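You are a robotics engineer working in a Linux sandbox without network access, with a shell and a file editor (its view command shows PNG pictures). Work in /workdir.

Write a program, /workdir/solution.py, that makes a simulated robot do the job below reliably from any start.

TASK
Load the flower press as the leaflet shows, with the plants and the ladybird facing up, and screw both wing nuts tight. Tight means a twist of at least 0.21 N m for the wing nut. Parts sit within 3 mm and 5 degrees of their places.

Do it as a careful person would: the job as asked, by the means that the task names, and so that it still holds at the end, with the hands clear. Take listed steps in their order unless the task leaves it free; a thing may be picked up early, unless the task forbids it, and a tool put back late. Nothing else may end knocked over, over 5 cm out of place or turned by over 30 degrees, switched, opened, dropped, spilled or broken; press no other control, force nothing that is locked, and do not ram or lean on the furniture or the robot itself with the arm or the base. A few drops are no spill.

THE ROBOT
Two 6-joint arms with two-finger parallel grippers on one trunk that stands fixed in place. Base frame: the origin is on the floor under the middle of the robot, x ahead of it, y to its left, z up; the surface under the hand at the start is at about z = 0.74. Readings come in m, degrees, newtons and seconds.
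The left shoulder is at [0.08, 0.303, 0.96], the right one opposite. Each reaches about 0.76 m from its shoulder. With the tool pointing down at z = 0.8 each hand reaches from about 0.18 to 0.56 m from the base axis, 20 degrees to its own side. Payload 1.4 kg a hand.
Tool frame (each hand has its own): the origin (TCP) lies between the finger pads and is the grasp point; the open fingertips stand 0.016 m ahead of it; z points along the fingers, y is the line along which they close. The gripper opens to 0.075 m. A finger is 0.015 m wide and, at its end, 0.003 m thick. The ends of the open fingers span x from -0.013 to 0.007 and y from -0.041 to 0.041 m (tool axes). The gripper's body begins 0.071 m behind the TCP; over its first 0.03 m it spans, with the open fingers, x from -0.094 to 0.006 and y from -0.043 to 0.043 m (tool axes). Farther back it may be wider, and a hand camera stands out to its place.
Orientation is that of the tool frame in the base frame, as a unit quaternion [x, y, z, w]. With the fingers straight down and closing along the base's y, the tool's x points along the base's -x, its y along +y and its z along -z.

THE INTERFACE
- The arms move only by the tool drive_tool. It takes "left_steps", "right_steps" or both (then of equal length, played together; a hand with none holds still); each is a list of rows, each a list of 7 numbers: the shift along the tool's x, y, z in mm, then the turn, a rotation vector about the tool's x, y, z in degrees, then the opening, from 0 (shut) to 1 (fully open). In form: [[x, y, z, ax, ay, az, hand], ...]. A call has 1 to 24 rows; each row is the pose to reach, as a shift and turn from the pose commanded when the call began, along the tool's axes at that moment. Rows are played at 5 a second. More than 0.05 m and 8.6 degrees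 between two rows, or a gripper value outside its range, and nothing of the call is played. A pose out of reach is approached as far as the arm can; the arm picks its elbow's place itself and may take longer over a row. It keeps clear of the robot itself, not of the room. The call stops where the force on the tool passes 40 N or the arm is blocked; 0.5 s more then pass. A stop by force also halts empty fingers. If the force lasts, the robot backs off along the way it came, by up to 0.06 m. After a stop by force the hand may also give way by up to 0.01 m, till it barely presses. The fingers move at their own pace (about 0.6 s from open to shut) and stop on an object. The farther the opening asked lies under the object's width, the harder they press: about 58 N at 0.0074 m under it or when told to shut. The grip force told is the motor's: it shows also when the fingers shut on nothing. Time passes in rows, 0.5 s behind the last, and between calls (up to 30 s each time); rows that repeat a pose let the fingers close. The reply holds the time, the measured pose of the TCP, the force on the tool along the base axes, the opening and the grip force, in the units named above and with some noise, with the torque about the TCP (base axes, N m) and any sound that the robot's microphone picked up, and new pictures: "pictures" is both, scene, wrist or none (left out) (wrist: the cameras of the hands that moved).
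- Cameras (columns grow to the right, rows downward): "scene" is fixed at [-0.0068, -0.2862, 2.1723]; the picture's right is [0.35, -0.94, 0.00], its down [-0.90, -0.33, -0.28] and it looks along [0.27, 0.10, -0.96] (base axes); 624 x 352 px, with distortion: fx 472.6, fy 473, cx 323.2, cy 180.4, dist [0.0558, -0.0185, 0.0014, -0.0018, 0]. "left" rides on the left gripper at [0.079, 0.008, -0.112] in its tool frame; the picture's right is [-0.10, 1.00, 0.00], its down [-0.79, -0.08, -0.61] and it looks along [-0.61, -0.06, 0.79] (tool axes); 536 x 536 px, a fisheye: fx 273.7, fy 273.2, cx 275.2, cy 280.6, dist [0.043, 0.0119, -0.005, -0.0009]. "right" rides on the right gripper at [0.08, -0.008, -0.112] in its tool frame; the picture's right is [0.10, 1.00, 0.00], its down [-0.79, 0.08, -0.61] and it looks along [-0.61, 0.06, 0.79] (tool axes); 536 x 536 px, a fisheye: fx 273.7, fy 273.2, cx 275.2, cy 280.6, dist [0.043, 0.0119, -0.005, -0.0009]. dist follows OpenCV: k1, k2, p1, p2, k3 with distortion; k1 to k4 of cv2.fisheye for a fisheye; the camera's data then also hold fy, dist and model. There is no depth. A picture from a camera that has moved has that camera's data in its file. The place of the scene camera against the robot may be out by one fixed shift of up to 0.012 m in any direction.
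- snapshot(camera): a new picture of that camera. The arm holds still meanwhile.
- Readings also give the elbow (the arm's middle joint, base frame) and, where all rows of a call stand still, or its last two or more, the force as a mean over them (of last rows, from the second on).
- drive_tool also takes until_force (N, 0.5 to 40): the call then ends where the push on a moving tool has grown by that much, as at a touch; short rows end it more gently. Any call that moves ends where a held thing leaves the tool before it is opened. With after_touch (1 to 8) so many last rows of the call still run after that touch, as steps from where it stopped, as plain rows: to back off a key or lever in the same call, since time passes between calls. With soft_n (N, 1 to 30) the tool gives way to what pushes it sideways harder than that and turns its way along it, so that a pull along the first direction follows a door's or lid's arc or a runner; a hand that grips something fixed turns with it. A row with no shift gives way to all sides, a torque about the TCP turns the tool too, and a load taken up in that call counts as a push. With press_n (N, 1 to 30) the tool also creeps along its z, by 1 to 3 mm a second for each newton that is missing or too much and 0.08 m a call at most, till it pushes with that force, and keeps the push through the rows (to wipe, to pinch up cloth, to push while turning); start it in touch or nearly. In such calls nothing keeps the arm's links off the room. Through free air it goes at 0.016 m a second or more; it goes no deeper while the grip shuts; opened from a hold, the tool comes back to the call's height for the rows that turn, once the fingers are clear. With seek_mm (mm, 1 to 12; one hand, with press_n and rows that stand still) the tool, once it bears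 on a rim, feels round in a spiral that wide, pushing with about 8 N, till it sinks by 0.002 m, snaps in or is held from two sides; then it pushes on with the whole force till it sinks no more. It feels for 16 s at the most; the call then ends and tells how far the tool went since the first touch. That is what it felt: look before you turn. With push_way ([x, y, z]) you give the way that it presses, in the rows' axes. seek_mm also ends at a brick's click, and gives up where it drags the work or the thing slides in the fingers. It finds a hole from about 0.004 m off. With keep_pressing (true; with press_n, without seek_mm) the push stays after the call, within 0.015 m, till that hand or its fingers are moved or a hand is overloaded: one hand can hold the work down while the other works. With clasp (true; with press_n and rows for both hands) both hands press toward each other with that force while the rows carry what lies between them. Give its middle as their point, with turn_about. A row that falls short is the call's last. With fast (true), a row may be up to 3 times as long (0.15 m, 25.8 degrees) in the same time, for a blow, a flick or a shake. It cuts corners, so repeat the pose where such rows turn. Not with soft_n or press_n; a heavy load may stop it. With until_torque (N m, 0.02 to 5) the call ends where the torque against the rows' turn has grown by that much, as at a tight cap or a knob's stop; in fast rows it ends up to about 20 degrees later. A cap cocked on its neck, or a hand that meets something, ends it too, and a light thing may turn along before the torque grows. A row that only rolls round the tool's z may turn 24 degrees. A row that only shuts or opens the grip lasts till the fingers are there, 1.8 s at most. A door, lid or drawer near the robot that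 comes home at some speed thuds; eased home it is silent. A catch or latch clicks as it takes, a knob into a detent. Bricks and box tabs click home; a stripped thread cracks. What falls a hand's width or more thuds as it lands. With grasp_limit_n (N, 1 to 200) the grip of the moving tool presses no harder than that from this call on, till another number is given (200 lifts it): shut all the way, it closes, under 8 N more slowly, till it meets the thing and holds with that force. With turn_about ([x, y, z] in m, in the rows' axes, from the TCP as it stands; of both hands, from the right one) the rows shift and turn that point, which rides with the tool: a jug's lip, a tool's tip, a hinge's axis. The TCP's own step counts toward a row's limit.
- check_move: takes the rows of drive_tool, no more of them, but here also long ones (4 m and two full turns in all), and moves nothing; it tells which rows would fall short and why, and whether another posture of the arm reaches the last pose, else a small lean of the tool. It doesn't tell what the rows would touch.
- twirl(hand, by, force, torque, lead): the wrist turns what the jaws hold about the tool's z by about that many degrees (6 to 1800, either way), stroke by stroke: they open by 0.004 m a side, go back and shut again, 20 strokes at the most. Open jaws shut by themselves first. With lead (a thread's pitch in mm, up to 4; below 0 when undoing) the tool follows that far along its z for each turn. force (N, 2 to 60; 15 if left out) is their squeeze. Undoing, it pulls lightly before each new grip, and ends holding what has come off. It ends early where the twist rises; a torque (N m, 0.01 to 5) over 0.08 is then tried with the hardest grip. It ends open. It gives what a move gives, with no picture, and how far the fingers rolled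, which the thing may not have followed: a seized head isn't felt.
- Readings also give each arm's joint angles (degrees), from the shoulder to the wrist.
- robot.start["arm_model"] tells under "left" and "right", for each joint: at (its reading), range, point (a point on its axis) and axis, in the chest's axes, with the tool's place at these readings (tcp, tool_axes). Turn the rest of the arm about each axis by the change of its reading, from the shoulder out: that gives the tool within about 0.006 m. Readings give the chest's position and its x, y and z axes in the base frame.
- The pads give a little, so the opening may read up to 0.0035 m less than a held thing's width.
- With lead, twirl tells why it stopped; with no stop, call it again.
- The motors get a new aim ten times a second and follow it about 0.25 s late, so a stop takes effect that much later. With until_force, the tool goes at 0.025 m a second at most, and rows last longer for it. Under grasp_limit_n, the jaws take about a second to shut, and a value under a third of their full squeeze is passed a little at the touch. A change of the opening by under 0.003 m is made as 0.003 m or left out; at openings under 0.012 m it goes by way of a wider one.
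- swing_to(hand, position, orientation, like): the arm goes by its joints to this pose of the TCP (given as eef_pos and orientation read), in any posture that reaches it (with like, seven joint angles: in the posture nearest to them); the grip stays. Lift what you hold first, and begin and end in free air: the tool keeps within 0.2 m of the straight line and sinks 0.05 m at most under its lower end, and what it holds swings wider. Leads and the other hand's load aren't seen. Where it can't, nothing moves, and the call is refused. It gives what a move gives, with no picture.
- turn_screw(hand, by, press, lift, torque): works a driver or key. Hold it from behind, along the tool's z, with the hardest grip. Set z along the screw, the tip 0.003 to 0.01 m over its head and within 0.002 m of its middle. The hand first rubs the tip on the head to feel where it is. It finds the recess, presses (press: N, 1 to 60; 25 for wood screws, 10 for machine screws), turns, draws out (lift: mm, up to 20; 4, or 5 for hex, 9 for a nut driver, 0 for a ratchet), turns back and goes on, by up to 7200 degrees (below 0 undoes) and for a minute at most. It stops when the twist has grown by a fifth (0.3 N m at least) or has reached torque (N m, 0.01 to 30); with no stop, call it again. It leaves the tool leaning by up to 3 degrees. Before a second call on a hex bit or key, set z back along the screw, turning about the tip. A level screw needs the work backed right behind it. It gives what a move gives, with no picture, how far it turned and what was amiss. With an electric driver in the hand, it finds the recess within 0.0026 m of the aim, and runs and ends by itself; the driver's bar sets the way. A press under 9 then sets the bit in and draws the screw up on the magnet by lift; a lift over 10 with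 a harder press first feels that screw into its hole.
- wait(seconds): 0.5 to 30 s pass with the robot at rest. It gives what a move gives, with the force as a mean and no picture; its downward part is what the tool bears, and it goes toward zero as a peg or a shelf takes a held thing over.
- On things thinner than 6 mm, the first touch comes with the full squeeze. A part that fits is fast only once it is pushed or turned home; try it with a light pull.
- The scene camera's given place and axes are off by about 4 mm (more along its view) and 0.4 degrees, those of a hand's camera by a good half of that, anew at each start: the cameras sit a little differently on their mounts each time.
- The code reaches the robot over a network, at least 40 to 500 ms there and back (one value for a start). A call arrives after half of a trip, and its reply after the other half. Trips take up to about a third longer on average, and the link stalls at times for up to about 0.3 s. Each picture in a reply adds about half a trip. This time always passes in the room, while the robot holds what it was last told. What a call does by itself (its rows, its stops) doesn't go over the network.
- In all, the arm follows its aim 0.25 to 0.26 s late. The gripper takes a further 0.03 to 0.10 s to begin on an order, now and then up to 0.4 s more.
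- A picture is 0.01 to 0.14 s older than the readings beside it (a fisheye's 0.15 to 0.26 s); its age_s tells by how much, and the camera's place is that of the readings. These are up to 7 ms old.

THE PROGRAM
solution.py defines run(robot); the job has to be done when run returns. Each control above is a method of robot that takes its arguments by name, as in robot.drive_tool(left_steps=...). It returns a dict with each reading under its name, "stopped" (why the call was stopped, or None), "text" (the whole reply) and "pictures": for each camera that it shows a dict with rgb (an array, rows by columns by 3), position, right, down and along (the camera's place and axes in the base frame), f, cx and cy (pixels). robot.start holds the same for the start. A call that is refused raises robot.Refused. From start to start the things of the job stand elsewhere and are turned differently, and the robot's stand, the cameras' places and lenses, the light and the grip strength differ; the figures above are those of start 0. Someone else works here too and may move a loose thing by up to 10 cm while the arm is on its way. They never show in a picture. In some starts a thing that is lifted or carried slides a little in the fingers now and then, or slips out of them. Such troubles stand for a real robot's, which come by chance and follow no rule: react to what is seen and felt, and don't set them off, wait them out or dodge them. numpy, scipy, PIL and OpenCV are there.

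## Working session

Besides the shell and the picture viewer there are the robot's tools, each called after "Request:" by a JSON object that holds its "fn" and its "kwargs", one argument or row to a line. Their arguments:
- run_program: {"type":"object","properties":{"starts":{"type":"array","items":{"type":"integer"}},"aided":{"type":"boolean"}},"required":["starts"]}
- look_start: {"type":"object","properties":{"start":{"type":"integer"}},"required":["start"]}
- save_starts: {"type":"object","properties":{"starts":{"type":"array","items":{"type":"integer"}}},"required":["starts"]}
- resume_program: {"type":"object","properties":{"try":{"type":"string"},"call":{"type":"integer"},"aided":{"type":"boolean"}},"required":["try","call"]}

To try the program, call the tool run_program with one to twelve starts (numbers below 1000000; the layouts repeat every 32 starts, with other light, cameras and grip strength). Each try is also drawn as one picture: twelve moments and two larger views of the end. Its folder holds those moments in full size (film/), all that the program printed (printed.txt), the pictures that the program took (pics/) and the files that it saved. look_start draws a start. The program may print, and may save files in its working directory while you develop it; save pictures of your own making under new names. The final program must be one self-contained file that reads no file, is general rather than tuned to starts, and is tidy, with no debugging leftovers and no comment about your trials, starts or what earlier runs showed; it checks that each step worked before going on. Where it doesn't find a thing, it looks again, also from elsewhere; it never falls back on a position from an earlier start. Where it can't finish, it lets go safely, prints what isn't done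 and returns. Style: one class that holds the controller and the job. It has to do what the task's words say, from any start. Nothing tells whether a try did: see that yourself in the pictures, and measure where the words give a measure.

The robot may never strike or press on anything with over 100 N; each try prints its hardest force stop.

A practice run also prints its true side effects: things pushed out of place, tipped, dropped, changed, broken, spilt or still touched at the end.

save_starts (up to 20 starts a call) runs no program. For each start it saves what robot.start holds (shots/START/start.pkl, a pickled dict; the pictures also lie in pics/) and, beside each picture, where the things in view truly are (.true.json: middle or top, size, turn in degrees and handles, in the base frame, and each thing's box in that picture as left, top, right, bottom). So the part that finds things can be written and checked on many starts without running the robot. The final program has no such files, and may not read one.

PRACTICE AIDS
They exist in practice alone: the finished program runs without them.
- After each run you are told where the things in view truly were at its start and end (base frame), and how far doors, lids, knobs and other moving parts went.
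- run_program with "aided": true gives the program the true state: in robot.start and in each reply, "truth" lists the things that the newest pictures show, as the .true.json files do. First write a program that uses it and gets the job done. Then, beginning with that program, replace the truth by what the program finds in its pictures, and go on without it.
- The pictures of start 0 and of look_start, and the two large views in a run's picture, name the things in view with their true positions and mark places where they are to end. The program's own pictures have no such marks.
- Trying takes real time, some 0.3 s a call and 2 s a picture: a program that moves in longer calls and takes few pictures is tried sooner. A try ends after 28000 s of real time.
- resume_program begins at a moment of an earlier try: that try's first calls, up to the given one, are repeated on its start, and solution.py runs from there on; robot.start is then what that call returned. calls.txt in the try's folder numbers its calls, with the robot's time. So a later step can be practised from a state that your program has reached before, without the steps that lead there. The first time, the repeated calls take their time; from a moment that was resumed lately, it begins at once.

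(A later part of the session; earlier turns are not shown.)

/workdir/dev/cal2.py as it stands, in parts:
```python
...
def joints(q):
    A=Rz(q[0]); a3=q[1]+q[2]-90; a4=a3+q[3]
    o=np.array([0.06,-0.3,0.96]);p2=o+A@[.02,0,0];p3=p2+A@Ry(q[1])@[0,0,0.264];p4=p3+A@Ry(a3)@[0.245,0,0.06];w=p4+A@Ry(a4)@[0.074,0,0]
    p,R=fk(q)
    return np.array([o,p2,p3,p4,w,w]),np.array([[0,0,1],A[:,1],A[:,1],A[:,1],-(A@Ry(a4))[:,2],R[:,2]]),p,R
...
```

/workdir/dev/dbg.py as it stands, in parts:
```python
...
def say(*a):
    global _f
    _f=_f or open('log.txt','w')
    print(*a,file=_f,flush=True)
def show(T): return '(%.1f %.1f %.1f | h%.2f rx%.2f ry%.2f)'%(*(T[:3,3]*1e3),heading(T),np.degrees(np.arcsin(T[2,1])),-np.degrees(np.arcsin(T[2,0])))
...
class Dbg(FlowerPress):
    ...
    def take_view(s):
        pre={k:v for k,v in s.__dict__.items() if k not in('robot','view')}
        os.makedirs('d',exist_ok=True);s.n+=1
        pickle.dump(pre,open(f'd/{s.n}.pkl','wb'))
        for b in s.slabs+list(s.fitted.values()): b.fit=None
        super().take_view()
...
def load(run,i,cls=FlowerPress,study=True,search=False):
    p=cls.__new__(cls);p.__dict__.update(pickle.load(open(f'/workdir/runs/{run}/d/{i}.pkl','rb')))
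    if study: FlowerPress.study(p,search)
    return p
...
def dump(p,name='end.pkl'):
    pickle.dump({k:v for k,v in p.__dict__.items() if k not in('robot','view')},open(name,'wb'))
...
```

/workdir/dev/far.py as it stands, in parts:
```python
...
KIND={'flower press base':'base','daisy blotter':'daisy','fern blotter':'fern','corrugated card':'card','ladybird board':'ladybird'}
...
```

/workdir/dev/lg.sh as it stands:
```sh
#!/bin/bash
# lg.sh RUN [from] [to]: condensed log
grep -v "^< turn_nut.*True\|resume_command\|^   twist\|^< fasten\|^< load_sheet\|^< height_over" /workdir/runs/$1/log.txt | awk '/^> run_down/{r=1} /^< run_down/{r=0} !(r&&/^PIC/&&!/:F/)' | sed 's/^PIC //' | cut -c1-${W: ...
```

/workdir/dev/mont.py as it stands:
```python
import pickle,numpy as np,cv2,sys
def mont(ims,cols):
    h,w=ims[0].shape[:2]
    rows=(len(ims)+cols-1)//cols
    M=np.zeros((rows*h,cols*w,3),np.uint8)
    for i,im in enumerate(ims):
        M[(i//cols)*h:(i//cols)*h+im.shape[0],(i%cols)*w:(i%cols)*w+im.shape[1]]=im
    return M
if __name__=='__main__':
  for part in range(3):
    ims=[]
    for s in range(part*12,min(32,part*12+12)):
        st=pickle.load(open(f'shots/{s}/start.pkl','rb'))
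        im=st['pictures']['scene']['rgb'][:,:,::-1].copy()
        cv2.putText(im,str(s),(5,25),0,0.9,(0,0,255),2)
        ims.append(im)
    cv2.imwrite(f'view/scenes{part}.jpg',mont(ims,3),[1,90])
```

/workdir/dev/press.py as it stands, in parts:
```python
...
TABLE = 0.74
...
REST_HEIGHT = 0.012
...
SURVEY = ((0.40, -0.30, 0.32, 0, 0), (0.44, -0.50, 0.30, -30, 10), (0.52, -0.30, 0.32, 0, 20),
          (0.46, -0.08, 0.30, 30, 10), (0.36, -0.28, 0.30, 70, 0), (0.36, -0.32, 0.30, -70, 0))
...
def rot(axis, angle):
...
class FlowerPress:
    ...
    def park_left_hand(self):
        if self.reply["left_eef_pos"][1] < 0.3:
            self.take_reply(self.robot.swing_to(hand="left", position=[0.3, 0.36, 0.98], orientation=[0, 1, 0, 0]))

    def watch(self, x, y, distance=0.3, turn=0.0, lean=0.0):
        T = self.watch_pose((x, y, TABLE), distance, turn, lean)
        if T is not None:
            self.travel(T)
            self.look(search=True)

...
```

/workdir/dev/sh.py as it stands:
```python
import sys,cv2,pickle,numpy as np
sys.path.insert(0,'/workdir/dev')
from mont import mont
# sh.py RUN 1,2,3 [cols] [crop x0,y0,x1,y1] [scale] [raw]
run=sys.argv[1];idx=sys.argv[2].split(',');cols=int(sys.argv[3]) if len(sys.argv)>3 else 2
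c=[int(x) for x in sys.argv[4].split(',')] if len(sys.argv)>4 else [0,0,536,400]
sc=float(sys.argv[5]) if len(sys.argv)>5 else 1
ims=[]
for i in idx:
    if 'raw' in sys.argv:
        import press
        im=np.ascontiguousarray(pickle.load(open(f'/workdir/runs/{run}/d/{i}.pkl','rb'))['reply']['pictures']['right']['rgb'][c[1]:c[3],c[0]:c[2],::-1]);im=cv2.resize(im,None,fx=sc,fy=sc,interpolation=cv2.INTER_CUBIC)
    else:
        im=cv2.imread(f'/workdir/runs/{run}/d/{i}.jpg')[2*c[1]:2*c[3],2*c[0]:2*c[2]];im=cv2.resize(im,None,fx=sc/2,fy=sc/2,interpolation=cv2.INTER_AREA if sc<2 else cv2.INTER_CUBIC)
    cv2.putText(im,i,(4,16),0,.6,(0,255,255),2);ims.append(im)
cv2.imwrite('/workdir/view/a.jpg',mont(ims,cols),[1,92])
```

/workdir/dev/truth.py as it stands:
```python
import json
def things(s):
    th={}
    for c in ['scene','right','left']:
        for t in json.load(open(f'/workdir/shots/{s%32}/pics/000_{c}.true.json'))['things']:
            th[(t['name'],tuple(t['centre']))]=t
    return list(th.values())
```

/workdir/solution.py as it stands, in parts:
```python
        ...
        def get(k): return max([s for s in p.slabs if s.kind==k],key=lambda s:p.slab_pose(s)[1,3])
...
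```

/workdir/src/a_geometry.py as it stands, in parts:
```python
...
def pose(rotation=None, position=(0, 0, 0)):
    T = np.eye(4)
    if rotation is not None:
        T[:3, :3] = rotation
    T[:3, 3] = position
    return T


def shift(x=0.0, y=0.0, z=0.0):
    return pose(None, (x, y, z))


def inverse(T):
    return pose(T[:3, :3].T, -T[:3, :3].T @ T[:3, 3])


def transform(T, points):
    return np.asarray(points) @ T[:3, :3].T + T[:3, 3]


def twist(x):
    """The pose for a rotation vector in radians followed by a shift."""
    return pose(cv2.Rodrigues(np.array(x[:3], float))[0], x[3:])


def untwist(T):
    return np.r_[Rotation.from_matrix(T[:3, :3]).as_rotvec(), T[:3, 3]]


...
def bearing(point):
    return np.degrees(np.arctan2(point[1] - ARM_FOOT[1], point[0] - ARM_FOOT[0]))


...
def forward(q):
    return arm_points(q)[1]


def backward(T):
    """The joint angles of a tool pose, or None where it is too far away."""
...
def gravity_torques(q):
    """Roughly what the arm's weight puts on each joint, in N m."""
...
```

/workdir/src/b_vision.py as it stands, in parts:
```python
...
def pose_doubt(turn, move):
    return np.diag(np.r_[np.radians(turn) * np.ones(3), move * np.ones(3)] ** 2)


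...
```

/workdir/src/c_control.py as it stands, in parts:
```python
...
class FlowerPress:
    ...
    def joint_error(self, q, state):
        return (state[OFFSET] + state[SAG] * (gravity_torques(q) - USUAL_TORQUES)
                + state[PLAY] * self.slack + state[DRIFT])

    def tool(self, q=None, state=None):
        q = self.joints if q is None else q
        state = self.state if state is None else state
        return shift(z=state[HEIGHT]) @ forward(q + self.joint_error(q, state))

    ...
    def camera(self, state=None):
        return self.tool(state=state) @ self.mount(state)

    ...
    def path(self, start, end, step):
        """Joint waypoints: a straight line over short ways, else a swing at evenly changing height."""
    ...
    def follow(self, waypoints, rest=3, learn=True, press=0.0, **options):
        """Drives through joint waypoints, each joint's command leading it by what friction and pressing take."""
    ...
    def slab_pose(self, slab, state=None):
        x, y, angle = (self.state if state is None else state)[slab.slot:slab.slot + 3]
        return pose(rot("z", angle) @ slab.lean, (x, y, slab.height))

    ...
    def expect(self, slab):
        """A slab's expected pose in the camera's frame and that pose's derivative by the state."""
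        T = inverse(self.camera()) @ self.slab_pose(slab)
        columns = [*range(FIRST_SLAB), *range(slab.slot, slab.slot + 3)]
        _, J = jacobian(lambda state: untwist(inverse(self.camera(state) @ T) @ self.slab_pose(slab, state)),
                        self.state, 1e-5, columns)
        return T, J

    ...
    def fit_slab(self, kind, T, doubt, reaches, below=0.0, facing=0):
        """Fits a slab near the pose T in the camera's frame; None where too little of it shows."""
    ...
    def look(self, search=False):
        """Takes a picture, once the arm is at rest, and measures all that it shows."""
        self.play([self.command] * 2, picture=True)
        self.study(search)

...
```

Request:
{"fn": "run_program", "kwargs": {
  "starts": [31]
}}

```text
start 31: the program ran to its end; ended at 220 s after 89 calls; force stops 0; side effects: none; picture: runs/034_start31/film.png
truly, at the start (base frame, m): flower press base middle [0.574, -0.288, 0.762], turned -178.0 degrees; daisy blotter middle [0.599, -0.022, 0.753], turned -65.0 degrees; corrugated card middle [0.542, -0.523, 0.754], turned -85.0 degrees; fern blotter middle [0.632, -0.515, 0.753], turned -85.0 degrees; corrugated card middle [0.517, -0.06, 0.754], turned -65.0 degrees; ladybird board middle [0.68, 0.017, 0.756], turned -65.0 degrees; wing nut middle [0.42, -0.139, 0.747], turned 179.0 degrees; wing nut middle [0.566, -0.379, 0.747], turned -77.0 degrees; stubby screwdriver middle [0.383, 0.271, 0.792], turned 86.0 degrees; cross screw middle [0.383, 0.37, 0.752], turned 90.0 degrees; cross screw middle [0.383, 0.33, 0.752], turned 110.0 degrees; fittings stand middle [0.383, 0.379, 0.758], turned -90.0 degrees; name plate middle [0.383, 0.475, 0.762], turned -90.0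 degrees; dinosaur stand middle [0.514, 0.42, 0.748], turned -90.0 degrees; tail spike piece middle [0.482, 0.185, 0.768], turned 0.0 degrees; radio middle [-0.05, -0.748, 0.896], turned 180.0 degrees
truly, at the end (base frame, m): flower press base middle [0.574, -0.288, 0.762], turned -178.0 degrees; daisy blotter middle [0.572, -0.04, 0.753], turned -62.0 degrees; corrugated card middle [0.542, -0.523, 0.754], turned -85.0 degrees; fern blotter middle [0.632, -0.515, 0.753], turned -85.0 degrees; corrugated card middle [0.477, -0.097, 0.749], turned -63.0 degrees; ladybird board middle [0.682, 0.018, 0.756], turned -62.0 degrees; wing nut middle [0.42, -0.139, 0.747], turned 179.0 degrees; wing nut middle [0.566, -0.379, 0.747], turned -77.0 degrees; drying rest middle [0.601, -0.024, 0.746], turned -62.0 degrees; stubby screwdriver middle [0.383, 0.271, 0.792], turned 86.0 degrees; cross screw middle [0.383, 0.37, 0.752], turned 90.0 degrees; cross screw middle [0.383, 0.33, 0.752], turned 110.0 degrees; fittings stand middle [0.383, 0.379, 0.758], turned -90.0 degrees; name plate middle [0.383, 0.475, 0.762], turned -90.0 degrees; orange rib middle [0.528, 0.185, 0.793], turned 0.0 degrees; short leg frame middle [0.574, 0.185, 0.786], turned 0.0 degrees
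```

```bash
cd /workdir && grep -v "^PIC" runs/034_start31/log.txt | cut -c1-220
```

```text
> survey 0
< survey 34 None
    nut (409.9 -146.3 747.4 | h179.1 tilt 90.8 roll 3.2) True 0
    nut (548.0 -382.2 746.8 | h-76.6 tilt 90.5 roll -1.7) True 0
    card (514.1 -527.0 752.0 | h-85.39 rx0.00 ry-0.00)
    fern (603.3 -519.4 752.0 | h-85.14 rx0.00 ry-0.00)
    base (548.1 -292.6 740.0 | h-178.33 rx0.00 ry-0.00)
    card (508.2 -57.7 752.0 | h-64.19 rx0.00 ry-0.00)
    daisy (590.0 -18.7 752.0 | h-64.40 rx0.00 ry-0.00)
    ladybird (670.8 20.3 752.0 | h-64.20 rx0.00 ry-0.00)
   off [-0.11 -0.85  1.73  4.80 -0.07 -3.36] sag [ 0.00  0.28  0.05  0.56  1.21  0.00] play [-0.11 -0.10 -0.01 -0.05 -0.10  0.03] 
   mount [ 0.38 -0.07  0.10 -1.80 -0.30  0.42] +- [ 0.11  0.19  0.23  0.76  0.95  1.10] h -0.8 lag [-0.14 -1.35 -0.73 -0.37 -0.47 -0.51] [ 0.14  1.22  0.51  0.45  0.57  0.41]
 lean 10 force 5      d [-0.29  3.23  1.44 -0.67 -0.20 -0.27] tau [-0.13  4.32  2.49  0.41  0.12 -0.07] F [ 1.20  1.00  8.10] M [-0.03  0.17 -0.03] z 1.0355717134403752
         d [-0.11  0.34  2.15  1.76  0.27  0.13] tau [-0.10  3.48  3.47  1.95  0.08 -0.09] F [ 6.65  3.95  4.25] M [ 0.00  0.08 -0.02] z 0.344045088003897 hand moved [-9.10 -2.75]
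   DRAG card asked [-18.01  -8.71] got [-5.36 -2.08  0.00] turn -0.2
 lean 30 force 5      d [-0.21  3.21  1.53 -0.08  0.06  0.42] tau [-0.38  3.66  2.01  0.43  0.14 -0.02] F [-0.80  0.20  6.50] M [-0.04  0.13  0.03] z -0.7771144512556116
         d [ 0.06  0.00  1.81  3.50  0.62 -0.17] tau [ 0.11  2.41  3.01  1.79 -0.01 -0.03] F [ 6.63  3.43  2.09] M [-0.01  0.06  0.01] z -2.4937355896621494 hand moved [-27.13 -10.78]
   DRAG daisy asked [-36.04 -17.35] got [-14.72  -6.85   0.00] turn -0.2
 lean 45 force 6      d [-0.26  4.54  0.13  1.74 -0.03 -0.58] tau [ 0.40  3.75  1.63  0.06 -0.07  0.02] F [-4.30 -3.00  7.00] M [-0.03  0.13  0.02] z -1.7934789811749896
         d [ 0.01 -0.83  1.54  3.18  0.25 -0.45] tau [ 0.16  1.24  2.31  1.49 -0.00 -0.10] F [ 7.76  3.98 -0.43] M [ 0.04  0.08 -0.03] z -24.06627918126747 hand moved [-39.81 -17.62]
   DRAG ladybird asked [-36.09 -17.26] got [-5.64 -2.58  0.00] turn -0.8
 lean 10 force 3      d [ 0.24  2.77  0.50 -0.77  0.64 -0.48] tau [ 0.28  3.65  2.01  0.22  0.02 -0.06] F [ 0.70 -0.10  7.10] M [ 0.03  0.13 -0.05] z -0.39399428047282026
         d [ 0.45 -1.51  1.15 -0.47  0.74 -0.00] tau [ 0.28  0.95  2.04  1.37 -0.02  0.01] F [ 5.41  2.27 -0.28] M [ 0.06  0.08  0.04] z -9.085645475969129 hand moved [-74.05 -36.04]
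   DRAG card asked [-72.18 -34.50] got [-42.05 -18.04  -0.96] turn 0.2
 lean 0 force 5      d [ 0.22  2.48  1.07 -0.51 -0.36 -0.20] tau [-0.38  2.09  1.17  0.07 -0.02  0.03] F [ 0.00  0.90  4.60] M [-0.02  0.12  0.00] z -5.548319496404996
         d [-0.78  0.20  1.02 -0.70  1.51 -0.54] tau [-1.26  1.88  1.92  0.89  0.37  0.08] F [ 2.19  4.06  2.68] M [ 0.00  0.10 -0.08] z -5.744634894180756 hand moved [  8.18 -26.81]
   DRAG card asked [ 17.37 -36.03] got [  7.43 -16.06  -0.77] turn 1.7
 lean 25 force 3      d [-0.32  2.57  1.18 -0.54 -0.19 -0.12] tau [-0.55  3.92  2.56  0.95  0.18 -0.10] F [ 1.70  2.00  6.20] M [-0.05  0.15 -0.04] z -2.3104621837385375
         d [-0.34 -0.54  1.14  1.54  0.70 -0.75] tau [-0.29  1.71  2.58  1.75  0.12 -0.09] F [ 6.59  4.15  0.81] M [ 0.01  0.09 -0.02] z -2.714173759690852 hand moved [-30.82 -14.65]
   DRAG daisy asked [-35.15 -19.09] got [-25.61 -10.46   0.00] turn -0.3
```

```bash
cd /workdir && W=200 dev/lg.sh 034_start31 1 19; python dev/sh.py 034_start31 1,2,3,4,5,6 3 0,0,536,400 0.95
```

```text
> survey 0
1 c 2 t6 base:T(0.96,4) card:T(0.99,1) nut:T(0.94,60) B 556 -297 179
2 c 4 t11 base:T(0.97,6) card:T(0.96,5) nut:T(0.99,76) B 550 -292 -178
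3 c 6 t17 base:T(0.93,5) card:T(0.97,6) card:T(0.99,1) fern:T(0.99,1) dais:T(1.00,1) nut:T(0.99,77) nut:T(0.96,72) B 549 -292 -178
4 c 8 t22 base:T(1.00,2) card:T(0.98,4) dais:T(0.96,2) nut:T(0.88,76) B 550 -293 -178
5 c 10 t27 base:T(0.92,1) card:T(0.97,0) card:T(1.00,2) nut:T(1.00,67) B 550 -293 -178
6 c 12 t32 base:T(0.90,1) card:T(0.96,2) fern:T(0.94,1) nut:T(0.99,78) B 551 -293 -178
7 c 14 t37 base:T(0.92,1) card:T(0.96,1) card:T(1.00,1) fern:T(0.99,0) dais:T(1.00,1) nut:T(0.99,75) nut:T(0.98,73) B 550 -292 -178
8 c 16 t42 base:T(1.00,1) card:T(0.99,1) dais:T(0.95,0) nut:T(0.89,75) B 551 -293 -178
9 c 18 t48 base:T(0.96,5) card:T(0.98,1) nut:T(0.93,66) nut:T(0.99,86) B 550 -292 -178
10 c 21 t57 base:T(0.92,6) card:T(0.94,2) nut:T(0.96,73) B 549 -292 -178
11 c 23 t63 base:N card:T(0.97,7) fern:T(1.00,2) nut:T(0.96,64) B 547 -293 -178
12 c 25 t68 base:T(0.93,3) card:T(1.00,1) card:T(0.97,1) nut:T(0.99,70) B 547 -293 -178
13 c 27 t74 base:N card:T(0.97,3) dais:T(0.97,1) nut:T(0.97,76) B 548 -293 -178
14 c 30 t83 card:F(0.12,-1) fern:F(0.69,-1) base:T(0.92,1) B 570 -276 -177
15 c 32 t89 card:T(1.00,2) fern:T(0.94,1) base:T(1.00,1) nut:T(0.93,72) nut:T(1.00,86) B 548 -292 -178
16 c 34 t95 base:N card:T(0.95,26) dais:T(0.99,1) lady:T(0.99,0) nut:T(0.85,84) B 548 -293 -178
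< survey 34 None
    nut (409.9 -146.3 747.4 | h179.1 tilt 90.8 roll 3.2) True 0
```

View /workdir/view/a.jpg

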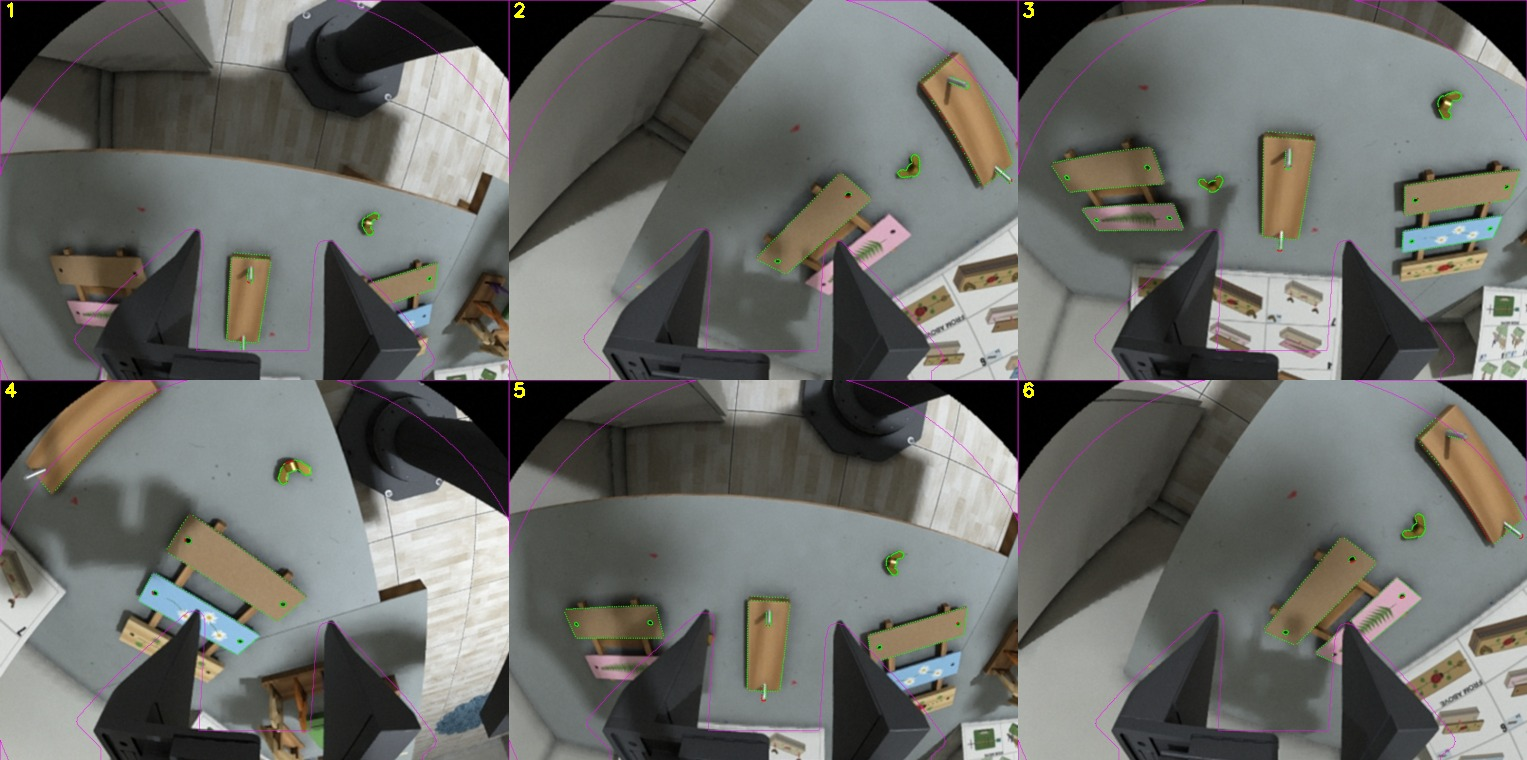

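```bash
cd /workdir && cat > dev/j1.py <<'E'
import sys;sys.path.insert(0,'/workdir/dev')
from dbg import *
run=sys.argv[1]
for i in map(int,sys.argv[2].split(',')):
    p=load(run,i,study=False);p.take_view()
    print(i,'q',p.joints,'tq',gravity_torques(p.joints),'cmd-q',backward(p.command)-p.joints if backward(p.command) is not None else None,'age',p.reply['pictures']['right'].get('age_s'))
    for b in p.slabs:
        T,J=p.expect(b)
        if np.linalg.norm(T[:3,3])>.4: continue
        fits=[p.fit_slab(b.kind,inverse(p.camera())@shift(x,y)@p.slab_pose(b),pose_doubt(4,.01),(12,8,5,3)) for x in(-.02,0,.02) for y in(-.02,0,.02)]
        fits=[f for f in fits if f is not None and f.score>.85]
        if fits:
            f=max(fits,key=lambda f:f.score);C=p.slab_pose(b)@inverse(f.pose);C0=p.camera()
            print('    ',b.kind,'%.2f'%f.score,'cam shift',(C-C0)[:3,3]*1e3,'rot',np.degrees(Rotation.from_matrix(C[:3,:3]@C0[:3,:3].T).as_rotvec()),'slab err',((C0@f.pose)-p.slab_pose(b))[:3,3]*1e3)
E
python dev/j1.py 034_start31 12,13,14,15,16,17; W=200 dev/lg.sh 034_start31 27 70 | grep -v "^ "
```

```text
12 q [   0.11   14.30  117.44   43.56   89.01    4.40] tq [ 0.00  6.27  4.38  0.12  0.01  0.00] cmd-q [ 0.57 -1.32  0.41 -0.23  0.55 -0.20] age 0.204
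     base 0.92 cam shift [ 5.18  0.57  7.22] rot [-0.42  2.07  0.04] slab err [ 3.18  0.88  4.10]
13 q [ 47.10  35.19  85.68  53.59  90.19   3.61] tq [ 0.00  9.15  4.75  0.14 -0.00  0.00] cmd-q [ 0.01  1.24 -0.89  0.51  0.36 -0.46] age 0.197
     card 0.99 cam shift [-8.09  3.81  0.94] rot [-0.98 -0.61  0.23] slab err [ 5.87 -0.95 -2.89]
     daisy 0.97 cam shift [-3.13  7.87 -1.00] rot [-1.54 -0.38 -0.24] slab err [ 1.38 -0.67  0.76]
14 q [-28.21  65.91  29.61  78.59  90.19 -32.11] tq [ 0.00 11.90  4.92  0.15 -0.00  0.00] cmd-q [ 0.18  0.98  0.01 -0.06 -0.36 -0.41] age 0.208
     base 0.91 cam shift [-18.74 -10.35 -12.14] rot [ 1.32  0.78 -0.40] slab err [ 19.82   6.46   8.08]
     card 1.00 cam shift [-26.54  -4.73  -7.93] rot [ 0.11 -0.12 -1.27] slab err [ 25.10   7.69   7.53]
     fern 0.85 cam shift [-24.00 -38.63 -16.48] rot [ 2.64 -0.91  1.55] slab err [ 22.75  22.54   9.13]
15 q [  5.76  41.61  75.57  57.59  89.68 -30.89] tq [ 0.00  9.90  4.82  0.13  0.00  0.00] cmd-q [-0.12 -1.34  0.11 -0.21  0.09  0.09] age 0.225
     card 1.00 cam shift [ 0.21  3.00  2.22] rot [-0.29  0.57 -0.53] slab err [ 3.70 -0.85 -2.04]
     fern 0.99 cam shift [-1.62  9.67 11.19] rot [-0.88  1.65 -0.73] slab err [10.47 -3.55 -8.09]
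     base 1.00 cam shift [ 25.03  14.88   1.21] rot [-0.77  0.78  1.68] slab err [-20.35 -16.04   1.45]
16 q [ 37.31  65.55  30.01  77.94  90.08 -32.43] tq [ 0.00 11.89  4.94  0.16 -0.00  0.00] cmd-q [ 0.32  1.10 -0.33  0.41  0.38 -0.16] age 0.211
     card 0.96 cam shift [-18.82  -7.18  -7.66] rot [ 0.30  0.03 -0.64] slab err [ 18.29   6.85   7.40]
     daisy 1.00 cam shift [-19.72  -4.39  -6.98] rot [-0.36  0.10 -0.88] slab err [ 18.63   8.08   7.83]
17 q [ 28.60  66.71  40.22  56.96  90.85   5.67] tq [ 0.00 12.23  5.21  0.40 -0.01  0.00] cmd-q [-0.20  0.75  0.11 -0.29  0.35  0.60] age 0.221
     card 0.99 cam shift [ 2.60 -2.40 -2.71] rot [ 0.50 -0.57  0.66] slab err [-3.44  0.23  1.45]
     daisy 1.00 cam shift [ 0.06  3.98  1.09] rot [-1.06 -0.39 -0.14] slab err [-1.25 -0.90 -0.63]
     ladybird 0.87 cam shift [ 14.70 -20.08  10.81] rot [-0.76  0.25 -0.16] slab err [-14.44  22.75  -7.81]
17 c 36 t101 base:N card:T(0.98,17) dais:T(1.00,1) lady:T(0.95,0) B 548 -293 -178
18 c 42 t112 base:T(0.73,13) dais:T(0.98,3) lady:T(0.95,2) card:T(0.98,19) nut:T(0.81,89) B 547 -290 -178
19 c 44 t117 base:N dais:T(0.92,12) lady:T(0.97,6) card:T(1.00,7) B 548 -290 -178
20 c 51 t132 base:N lady:T(0.99,0) card:T(0.99,4) dais:T(0.97,0) B 548 -290 -178
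21 c 53 t137 base:N lady:T(0.93,2) dais:T(1.00,1) B 548 -290 -178
22 c 64 t157 base:N card:F(0.09,-1) dais:T(1.00,3) lady:T(0.99,4) B 548 -289 -178
23 c 66 t163 base:N card:T(0.99,7) dais:T(1.00,1) lady:T(0.98,14) B 548 -289 -178
24 c 73 t180 dais:T(1.00,1) card:T(0.94,-1) base:T(0.94,0) nut:T(0.99,83) B 558 -286 -177
25 c 75 t187 dais:F(0.33,-1) lady:T(0.98,8) card:F(0.30,-1) base:N B 559 -286 -177
26 c 81 t202 base:T(0.93,0) card:T(0.99,-1) dais:T(0.97,7) nut:T(0.97,84) B 559 -286 -177
27 c 83 t207 lady:F(0.34,-1) base:N dais:T(0.92,9) B 559 -286 -177
28 c 89 t220 lady:T(0.90,15) base:N card:T(0.99,-1) dais:T(0.96,21) B 559 -287 -177
```

```bash
cd /workdir && cat > dev/j2.py <<'E'
import sys;sys.path.insert(0,'/workdir/dev')
from dbg import *
from truth import things
from far import KIND
from scipy.optimize import least_squares
def data(run,s,idx):
    true=[(KIND[t['name']],pose(rot('z',t['yaw']),(*t['centre'][:2],TABLE+(t['name']!='flower press base')*REST_HEIGHT))) for t in things(s) if t['name'] in KIND]
    D=[]
    for i in idx:
        p=load(run,i,search=True);obs=[]
        for b in p.slabs:
            f=getattr(b,'fit',None)
            if b.seen and f is not None and f.score>.88 and b.flat:
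                W=p.slab_pose(b);c=[T for k,T in true if k==b.kind and np.linalg.norm(T[:2,3]-W[:2,3])<.045]
                if c:
                    T=c[0]
                    if T[:2,0]@W[:2,0]<0: T=T@pose(rot('z',180))
                    obs.append((T,f))
        if obs: D.append((i,p,obs))
    return D
if __name__=='__main__':
  D=data(sys.argv[1],int(sys.argv[2]),range(1,int(sys.argv[3])+1))
  for i,p,obs in D:
    def res(x):
        C=forward(p.joints+x)@p.told_mount;r=[]
        for T,f in obs:
            floor=pose_doubt([.4,.4,.4],[5e-4,5e-4,5e-4]);W=np.linalg.solve(2*np.eye(6)+f.information@floor,f.information)
            r.append(np.linalg.cholesky((W+W.T)/2+1e-9*np.eye(6)).T@untwist(inverse(inverse(C)@T)@f.pose))
        return np.concatenate(r)
    r=least_squares(res,np.zeros(6));sd=np.sqrt(np.diag(np.linalg.inv(r.jac.T@r.jac)))
    print(i,len(obs),'q',p.joints.round(0).astype(int),'true',r.x,'sd',sd[1:4],'est',p.joint_error(p.joints,p.state),'sd',np.sqrt(np.diag(p.covariance))[1:3])
E
python dev/j2.py 034_start31 31 17
```

```text
1 2 q [  0  24  87  70  89   0] true [ 0.06  4.56 -6.63  7.23  0.02 -3.07] sd [ 0.81  1.50  1.21] est [-0.14 -0.03  0.09  4.70 -0.11 -0.13] sd [ 1.43  1.96]
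2 2 q [-27  30  81  56  95  31] true [ 1.44  4.10 -6.03  7.71 -0.59 -2.02] sd [ 0.79  1.47  1.14] est [-0.43 -0.57  0.91  5.47 -0.72 -3.62] sd [ 1.04  1.62]
3 5 q [  1  18  96  40  90   4] true [-0.03  4.60 -5.63  6.84  0.12 -3.31] sd [ 0.39  0.69  0.57] est [-0.45 -1.00  1.52  5.19 -0.14 -3.58] sd [ 0.84  1.28]
4 3 q [ 29  37  68  60  85 -27] true [-1.19  5.41 -8.17  8.55  0.68 -4.46] sd [ 1.04  1.98  1.42] est [-0.39 -0.54  1.33  4.81  0.14 -3.65] sd [ 0.69  1.13]
5 3 q [  0  25  83  67  90   4] true [ 0.25  5.28 -7.36  7.64 -0.05 -3.36] sd [ 0.71  1.22  0.90] est [-0.16 -0.88  1.29  4.57 -0.19 -3.54] sd [ 0.67  1.08]
6 3 q [-27  32  77  57  96  35] true [ 1.38  3.82 -5.42  7.09 -0.54 -2.02] sd [ 0.76  1.50  1.18] est [-0.28 -0.81  1.23  4.74 -0.32 -3.49] sd [ 0.64  1.04]
7 5 q [  0  19  95  41  90   4] true [-0.04  4.55 -5.56  6.75  0.13 -3.25] sd [ 0.39  0.70  0.58] est [-0.42 -0.99  1.46  4.82  0.01 -3.44] sd [ 0.62  1.00]
8 3 q [ 29  37  68  60  85 -27] true [-1.21  5.63 -8.61  8.90  0.62 -4.46] sd [ 1.04  1.99  1.42] est [-0.32 -0.65  1.39  4.67  0.16 -3.50] sd [ 0.60  0.97]
9 2 q [ 12  13 104  59  90 -59] true [-0.29  5.39 -6.86  7.38  0.37 -3.70] sd [ 0.70  1.36  1.23] est [-0.13 -1.03  1.37  4.68 -0.17 -3.50] sd [ 0.53  0.84]
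10 2 q [-11  13 104  58  91  66] true [ 1.32  4.32 -5.38  6.93 -0.27 -2.35] sd [ 0.71  1.46  1.39] est [ 0.03 -1.01  1.55  4.80 -0.06 -3.43] sd [ 0.49  0.77]
11 2 q [-46  35  86  53  90   4] true [ 2.29  3.01 -4.76  7.62 -0.64 -1.07] sd [ 1.18  2.22  2.99] est [-0.08 -1.37  1.97  4.64 -0.00 -3.38] sd [ 0.41  0.66]
12 3 q [   0   14  117   44   89    4] true [-0.09  3.88 -4.44  5.73 -0.02 -3.25] sd [ 0.65  1.28  1.33] est [-0.36 -1.51  2.02  4.66  0.03 -3.31] sd [ 0.40  0.59]
13 2 q [ 47  35  86  54  90   4] true [-2.13  3.68 -4.96  7.19  0.81 -5.47] sd [ 1.32  3.01  3.24] est [-0.26 -1.20  2.04  4.64 -0.14 -3.41] sd [ 0.37  0.53]
14 1 q [-28  66  30  79  90 -32] true [ -1.01   8.68 -15.85  13.53  -0.09  -3.29] sd [ 3814371.03  7806579.81  3992207.24] est [-0.09 -0.80  2.02  4.62 -0.12 -3.39] sd [ 0.37  0.53]
15 3 q [  6  42  76  58  90 -31] true [ -0.02   6.28 -10.12  10.01   0.63  -3.33] sd [ 0.83  1.49  1.17] est [-0.27 -0.85  1.92  4.79  0.11 -3.31] sd [ 0.36  0.53]
16 3 q [ 37  66  30  78  90 -32] true [ -1.18   7.32 -12.14  11.54   0.06  -3.75] sd [  5.67  11.51   6.10] est [-0.23 -0.08  1.90  4.83 -0.19 -3.39] sd [ 0.36  0.52]
17 3 q [ 29  67  40  57  91   6] true [-1.03  4.28 -6.24  8.55 -0.14 -3.94] sd [ 1.06  2.17  1.39] est [-0.11 -0.16  1.73  5.04 -0.15 -3.44] sd [ 0.35  0.51]
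```

```bash
cd /workdir && python -c "
import pickle
for s in (0,8,9,18,31):
    r=pickle.load(open(f'shots/{s}/start.pkl','rb'));print(s,r['chest position'],r['right_eef_pos'],r['right_elbow'],r['right_joint angles'])
"; cat > dev/j3.py <<'E'
import sys;sys.path.insert(0,'/workdir/dev')
from j2 import *
def fit(D,verbose=True,extra=True):
    sig=np.r_[3,6,6,6,3,6, 1e-4,.3,.3,.5,1,1e-4, [.1]*6,[.005]*3,[.0015]*3,[.03]*3,[.005*extra+1e-6]*2]
    def cam(p,x):
        q=p.joints
        return pose(rot('x',57.3*x[27])@rot('y',57.3*x[28]),x[24:27])@forward(q+x[:6]+x[6:12]*(gravity_torques(q)-USUAL_TORQUES)+x[12:18]*p.slack)@p.told_mount@twist(x[18:24])
    Ls=[]
    for i,p,obs in D:
        for T,f in obs:
            floor=pose_doubt([.4,.4,.4],[1e-3]*3);W=np.linalg.solve(2*np.eye(6)+f.information@floor,f.information)
            Ls.append(np.linalg.cholesky((W+W.T)/2+1e-9*np.eye(6)).T)
    def res(x):
        r=[];k=0
        for i,p,obs in D:
            C=inverse(cam(p,x))
            for T,f in obs: r.append(Ls[k]@untwist(inverse(C@T)@f.pose));k+=1
        return np.r_[np.concatenate(r),x/sig]
    r=least_squares(res,np.zeros(len(sig)),x_scale=sig);x=r.x;sd=np.sqrt(np.diag(np.linalg.inv(r.jac.T@r.jac)))
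    print('cost %.0f n %d'%(2*r.cost,len(Ls)),'off',x[:6],'+-',sd[1:4],'sag',x[7:11],'base',x[24:27]*1e3,'+-',sd[24:27]*1e3,'tilt',x[27:29]*57.3)
    if verbose:
      for i,p,obs in D:
        C=cam(p,x);print(i,*[((C@f.pose)-T)[:3,3]*1e3 for T,f in obs])
if __name__=='__main__':
    fit(data(sys.argv[1],int(sys.argv[2]),range(1,int(sys.argv[3])+1)),len(sys.argv)>4)
E
python dev/j3.py 034_start31 31 17 v; python dev/j3.py 031_start40 40 5;python dev/j3.py 031_start50 50 10; python dev/j3.py 031_start39 39 10
```

```text
0 [0.0002, 0.0, 0.96] [0.3281, -0.3499, 0.9562] [0.125, -0.3098, 1.2199] [-8.9, 9.9, 0.0, 99.2, 71.0, 90.1, -9.8]
8 [-0.0001, -0.0002, 0.9601] [0.235, -0.3132, 0.9558] [0.029, -0.2979, 1.219] [-3.7, -11.2, 0.0, 120.2, 71.1, 89.4, -4.7]
9 [-0.0, 0.0, 0.96] [0.2446, -0.3071, 0.956] [0.0361, -0.299, 1.2198] [-2.1, -9.5, 0.0, 118.7, 70.5, 89.3, -3.1]
18 [0.0002, 0.0, 0.96] [0.1857, -0.6255, 0.9568] [0.1131, -0.4009, 1.2069] [-62.4, 20.8, 0.0, 85.2, 73.6, 90.2, -61.7]
31 [-0.0003, -0.0001, 0.9601] [0.1987, -0.6206, 0.9596] [0.1172, -0.399, 1.2071] [-60.1, 20.8, 0.0, 84.5, 73.9, 90.6, -59.6]
cost 647 n 47 off [ 0.29  2.77 -5.70 10.90 -0.51 -3.16] +- [ 0.42  0.41  0.46] sag [ 0.30 -0.92  0.84  1.71] base [ 37.88  -5.42 -23.49] +- [ 2.40  1.08  2.90] tilt [-0.22 -1.10]
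1 [-3.62 -1.19  2.09] [-3.65  1.25  0.04]
2 [ 1.35  1.80 -3.17] [ 0.72 -1.21 -1.03]
3 [ 1.60  0.28  0.39] [ 0.81  1.45  0.46] [ 1.28 -1.33  0.93] [ 1.67 -1.51  0.18] [-1.67 -0.58  1.89]
4 [-2.93 -1.57 -0.06] [-2.16 -0.12 -0.31] [-2.71  0.10  0.09]
5 [-1.75 -1.15 -0.20] [-1.95 -0.39 -1.16] [-1.65 -2.00  0.21]
6 [-1.71  1.47  0.22] [-0.86  0.57 -0.23] [-1.34  1.06 -0.91]
7 [ 0.38  0.27  1.12] [-0.21  0.75  0.99] [ 0.72 -0.53  1.45] [ 0.27 -0.38  1.00] [-1.22  0.86  0.68]
8 [-2.42 -1.47 -0.13] [-1.85 -0.16 -0.49] [-2.36 -0.03  0.09]
9 [ 1.86 -1.41  1.30] [ 1.28 -0.86  3.03]
10 [ 3.13 -0.32 -0.01] [ 2.27 -0.59  1.29]
11 [ 0.93 -3.68 -2.49] [-0.60 -3.58 -2.51]
12 [ 3.90 -0.38 -1.77] [ 2.77  0.54 -2.21] [ 3.90 -0.78 -0.65]
13 [-0.03  3.12 -1.52] [-1.27  3.18 -1.45]
14 [10.52 15.07 -1.18]
15 [-1.65 -2.46 -5.58] [-2.44 -2.40 -6.43] [-1.76 -1.96 -4.95]
16 [ 7.46 -0.68 -1.34] [10.58  0.95 -5.04] [ 8.68  1.34 -1.82]
17 [ 4.23  3.11 -2.21] [ 3.87  3.91 -2.90] [ 2.84  4.72 -3.22]
cost 44 n 17 off [ 0.17  2.25  1.03  0.49  1.21  0.37] +- [ 0.73  2.01  2.03] sag [-0.01  0.13  0.24  0.53] base [ 17.88   6.96  16.41] +- [ 4.26  2.75  9.87] tilt [ 0.36 -0.38]
cost 41 n 33 off [ 0.16 -0.35 -0.33 -0.72  1.26 -1.83] +- [ 0.44  1.31  1.39] sag [ 0.05  0.28  0.53  0.29] base [-3.22  3.37  0.38] +- [ 3.53  1.94  6.91] tilt [ 0.05  0.01]
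cost 44 n 36 off [ 0.21 -0.10  0.61 -1.64  1.09 -2.46] +- [ 0.45  0.55  0.58] sag [ 0.05  0.10  0.20  0.55] base [-2.64  1.59  2.39] +- [ 3.12  1.79  3.45] tilt [-0.14 -0.08]
```

```bash
cd /workdir && cat > dev/j4.py <<'E'
import sys;sys.path.insert(0,'/workdir/dev')
from j2 import *
D=data(sys.argv[1],int(sys.argv[2]),range(1,int(sys.argv[3])+1))
print(show(D[0][1].told_mount))
for i,p,obs in D:
    T0=forward(p.joints);pic=p.reply['pictures']['right']
    def res(x):
        C=T0@twist(x)@p.told_mount;r=[]
        for T,f in obs:
            floor=pose_doubt([.4,.4,.4],[5e-4,5e-4,5e-4]);W=np.linalg.solve(2*np.eye(6)+f.information@floor,f.information)
            r.append(np.linalg.cholesky((W+W.T)/2+1e-9*np.eye(6)).T@untwist(inverse(inverse(C)@T)@f.pose))
        return np.concatenate(r)
    r=least_squares(res,np.zeros(6));T=T0@twist(r.x)
    A=rot('z',-p.joints[0])
    print(i,len(obs),'%3.0f'%(2*r.cost),'q',p.joints.round(0).astype(int),'dTCP',(T-T0)[:3,3]*1e3,'arm-plane',A@(T-T0)[:3,3]*1e3,'rot',np.degrees(A@Rotation.from_matrix(T[:3,:3]@T0[:3,:3].T).as_rotvec()),'fk-read',(T0[:3,3]-p.reply['right_eef_pos'])*1e3)
E
python dev/j4.py 034_start31 31 17;python dev/j4.py 031_start40 40 5
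```

```text
(80.3 -7.1 -111.5 | h84.48 rx-37.80 ry0.02)
1 2   1 q [  0  24  87  70  89   0] dTCP [-1.46 -2.05  5.14] arm-plane [-1.45 -2.05  5.14] rot [ 0.18  5.10  3.13] fk-read [-0.00  0.02  0.02]
2 2   8 q [-27  30  81  56  95  31] dTCP [-3.03 13.55 -2.20] arm-plane [-8.84 10.72 -2.20] rot [ 0.13  5.96  3.52] fk-read [-0.01  0.01 -0.01]
3 5   9 q [  1  18  96  40  90   4] dTCP [-3.60 -3.14 -8.10] arm-plane [-3.64 -3.10 -8.10] rot [-1.37  5.84  2.99] fk-read [-0.06 -0.02  0.00]
4 3   2 q [ 29  37  68  60  85 -27] dTCP [  3.27 -14.58  -4.87] arm-plane [ -4.14 -14.35  -4.87] rot [-1.52  5.41  3.02] fk-read [ 0.01  0.01 -0.04]
5 3   2 q [  0  25  83  67  90   4] dTCP [-1.53 -0.85  1.15] arm-plane [-1.53 -0.84  1.15] rot [-0.08  5.57  3.61] fk-read [-0.05  0.02  0.02]
6 3   1 q [-27  32  77  57  96  35] dTCP [-3.71 13.68 -3.95] arm-plane [-9.45 10.57 -3.95] rot [ 0.06  5.67  3.45] fk-read [ 0.04 -0.00  0.02]
7 5   4 q [  0  19  95  41  90   4] dTCP [-3.69 -3.17 -8.08] arm-plane [-3.71 -3.14 -8.08] rot [-1.33  5.75  2.93] fk-read [-0.00  0.02 -0.02]
8 3   1 q [ 29  37  68  60  85 -27] dTCP [  3.37 -14.49  -4.58] arm-plane [ -4.01 -14.32  -4.58] rot [-1.44  5.53  3.02] fk-read [-0.01 -0.00  0.00]
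9 2   1 q [ 12  13 104  59  90 -59] dTCP [ 3.59 -3.42  1.67] arm-plane [ 2.79 -4.10  1.67] rot [-0.43  5.90  3.40] fk-read [-0.03  0.02 -0.02]
10 2   1 q [-11  13 104  58  91  66] dTCP [-5.50  8.61  0.50] arm-plane [-7.05  7.39  0.50] rot [ 0.11  5.89  3.68] fk-read [-0.02  0.01 -0.01]
11 2   0 q [-46  35  86  53  90   4] dTCP [  3.35  19.90   2.47] arm-plane [-11.95  16.27   2.47] rot [ 0.47  5.88  3.39] fk-read [ 0.02 -0.03  0.02]
12 3   1 q [   0   14  117   44   89    4] dTCP [-3.64 -2.92  0.28] arm-plane [-3.64 -2.91  0.28] rot [-0.10  5.12  3.16] fk-read [ 0.01 -0.01  0.06]
13 2   0 q [ 47  35  86  54  90   4] dTCP [  8.24 -21.70  -1.31] arm-plane [-10.29 -20.81  -1.31] rot [-0.94  5.98  3.30] fk-read [-0.02 -0.03  0.01]
14 1   0 q [-28  66  30  79  90 -32] dTCP [-21.30  -0.18  -3.95] arm-plane [-18.69 -10.22  -3.95] rot [-0.02  6.39  2.32] fk-read [ 0.03  0.02  0.02]
15 3   2 q [  6  42  76  58  90 -31] dTCP [-0.31 -4.16 -0.48] arm-plane [-0.73 -4.11 -0.48] rot [-0.76  6.17  3.29] fk-read [-0.02 -0.00 -0.01]
16 3   3 q [ 37  66  30  78  90 -32] dTCP [ -7.81 -21.63  -7.83] arm-plane [-19.32 -12.48  -7.83] rot [-0.19  6.72  2.56] fk-read [-0.03 -0.00 -0.03]
17 3   1 q [ 29  67  40  57  91   6] dTCP [-12.67 -20.46 -10.98] arm-plane [-20.92 -11.89 -10.98] rot [-0.68  6.65  2.85] fk-read [ 0.01  0.04 -0.03]
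(80.1 -7.0 -111.7 | h84.34 rx-37.79 ry0.04)
1 3   5 q [  0  24  86  70  90   0] dTCP [ 3.35  0.60  1.81] arm-plane [ 3.35  0.60  1.81] rot [-0.87  3.48 -0.06] fk-read [-0.00  0.03  0.02]
2 2   1 q [-27  30  80  58  94  29] dTCP [ 1.35  8.02 -3.59] arm-plane [-2.45  7.75 -3.59] rot [-0.22  3.38 -0.09] fk-read [ 0.02 -0.04  0.02]
3 5   3 q [ 0 17 98 42 89 -1] dTCP [-0.57 -0.14 -4.93] arm-plane [-0.57 -0.14 -4.93] rot [-0.62  3.33 -0.63] fk-read [-0.01 -0.02  0.02]
4 3   5 q [ 28  37  69  62  84 -31] dTCP [ 1.03 -5.57 -1.79] arm-plane [-1.71 -5.40 -1.79] rot [-1.38  3.22 -0.18] fk-read [-0.01 -0.03 -0.01]
5 4   6 q [ 31  68  39  63  81 -52] dTCP [ -0.97 -10.41  -3.70] arm-plane [-6.18 -8.44 -3.70] rot [-1.35  3.47 -0.56] fk-read [ 0.01  0.02  0.02]
```

```bash
cd /workdir && cat > solution.py <<'E'
import sys;sys.path.insert(0,'/workdir/dev')
from dbg import *
from scipy.optimize import least_squares
import traceback,time
def run(robot):
    p=Dbg(robot)
    try:
        p.park_left_hand()
        for v in SURVEY[:4]: p.watch(*v)
        cards=sorted([p.slab_pose(s)[:3,3] for s in p.slabs if s.kind=='card'],key=lambda c:c[1])
        for c in (cards[-1],p.slab_pose(p.base)[:3,3],cards[0]):
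            c=c+.02*rot('z',bearing(c))[:,0]
            for q3 in (110,85,70,60,52,45,38,31,24):
                def res(x):
                    T=forward(np.array([bearing(c),x[0],q3,x[1],90,0]));C=T@p.told_mount
                    d=transform(inverse(C),c);w=rot('x',20)[:,2]
                    return np.r_[T[2,3]-.87,.2*(d/np.linalg.norm(d)-w)[1]]
                x=least_squares(res,[45,50],bounds=([-50,-80],[110,84])).x
                p.follow(p.path(p.joints,np.array([bearing(c),x[0],q3,x[1],90,0]),.025),rest=4);p.look()
    except Exception:
        say(traceback.format_exc());print(traceback.format_exc()[-300:])
E
cat > dev/j5.py <<'E'
import sys;sys.path.insert(0,'/workdir/dev')
from j2 import *
def data2(run,s,idx):
    true=[(KIND[t['name']],pose(rot('z',t['yaw']),(*t['centre'][:2],TABLE+(t['name']!='flower press base')*REST_HEIGHT))) for t in things(s) if t['name'] in KIND]
    D=[];E=np.eye(4)
    for i in idx:
        try: p=load(run,i,study=False)
        except FileNotFoundError: break
        p.take_view();obs=[]
        R=p.tool()[:3,:3] if i>1 else forward(p.joints+[0,0,0,3,0,0])[:3,:3]
        C=pose(R,forward(p.joints)[:3,3])@p.told_mount
        for k,T in true:
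            if np.linalg.norm(T[:3,3]-C[:3,3])>.38: continue
            best=None
            for x,y in sorted(itertools.product((0,-.015,.015,.03),(0,-.015,.015)),key=lambda d:np.hypot(*d)):
                f=p.fit_slab(k,inverse(C)@shift(x,y)@T,pose_doubt(3,.008),(12,8,5,3))
                if f is None: break
                if f.valid and f.score>.9 and f.inner_score>.6: best=f;break
            if best: obs.append((T,best))
        if obs: D.append((i,p,obs))
    return D
def tcp_error(p,obs):
    T0=forward(p.joints)
    def res(x):
        C=T0@twist(x)@p.told_mount;r=[]
        for T,f in obs:
            floor=pose_doubt([.4,.4,.4],[5e-4,5e-4,5e-4]);W=np.linalg.solve(2*np.eye(6)+f.information@floor,f.information)
            r.append(np.linalg.cholesky((W+W.T)/2+1e-9*np.eye(6)).T@untwist(inverse(inverse(C)@T)@f.pose))
        return np.concatenate(r)
    r=least_squares(res,np.zeros(6));return T0,T0@twist(r.x)
if __name__=='__main__':
  D=data2(sys.argv[1],int(sys.argv[2]),range(1,60))
  pickle.dump([(i,SimpleNamespace(joints=p.joints,slack=p.slack,told_mount=p.told_mount),obs) for i,p,obs in D],open('/tmp/D_%s.pkl'%sys.argv[1],'wb'))
  for i,p,obs in D:
    T0,T=tcp_error(p,obs);A=rot('z',-p.joints[0])
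    print(i,len(obs),'q',p.joints[:4].round(0).astype(int),'arm-plane',(A@(T-T0)[:3,3]*1e3).round().astype(int),'rot',np.degrees(A@Rotation.from_matrix(T[:3,:3]@T0[:3,:3].T).as_rotvec()).round(1).tolist())
E
```

```text
(no output)
```

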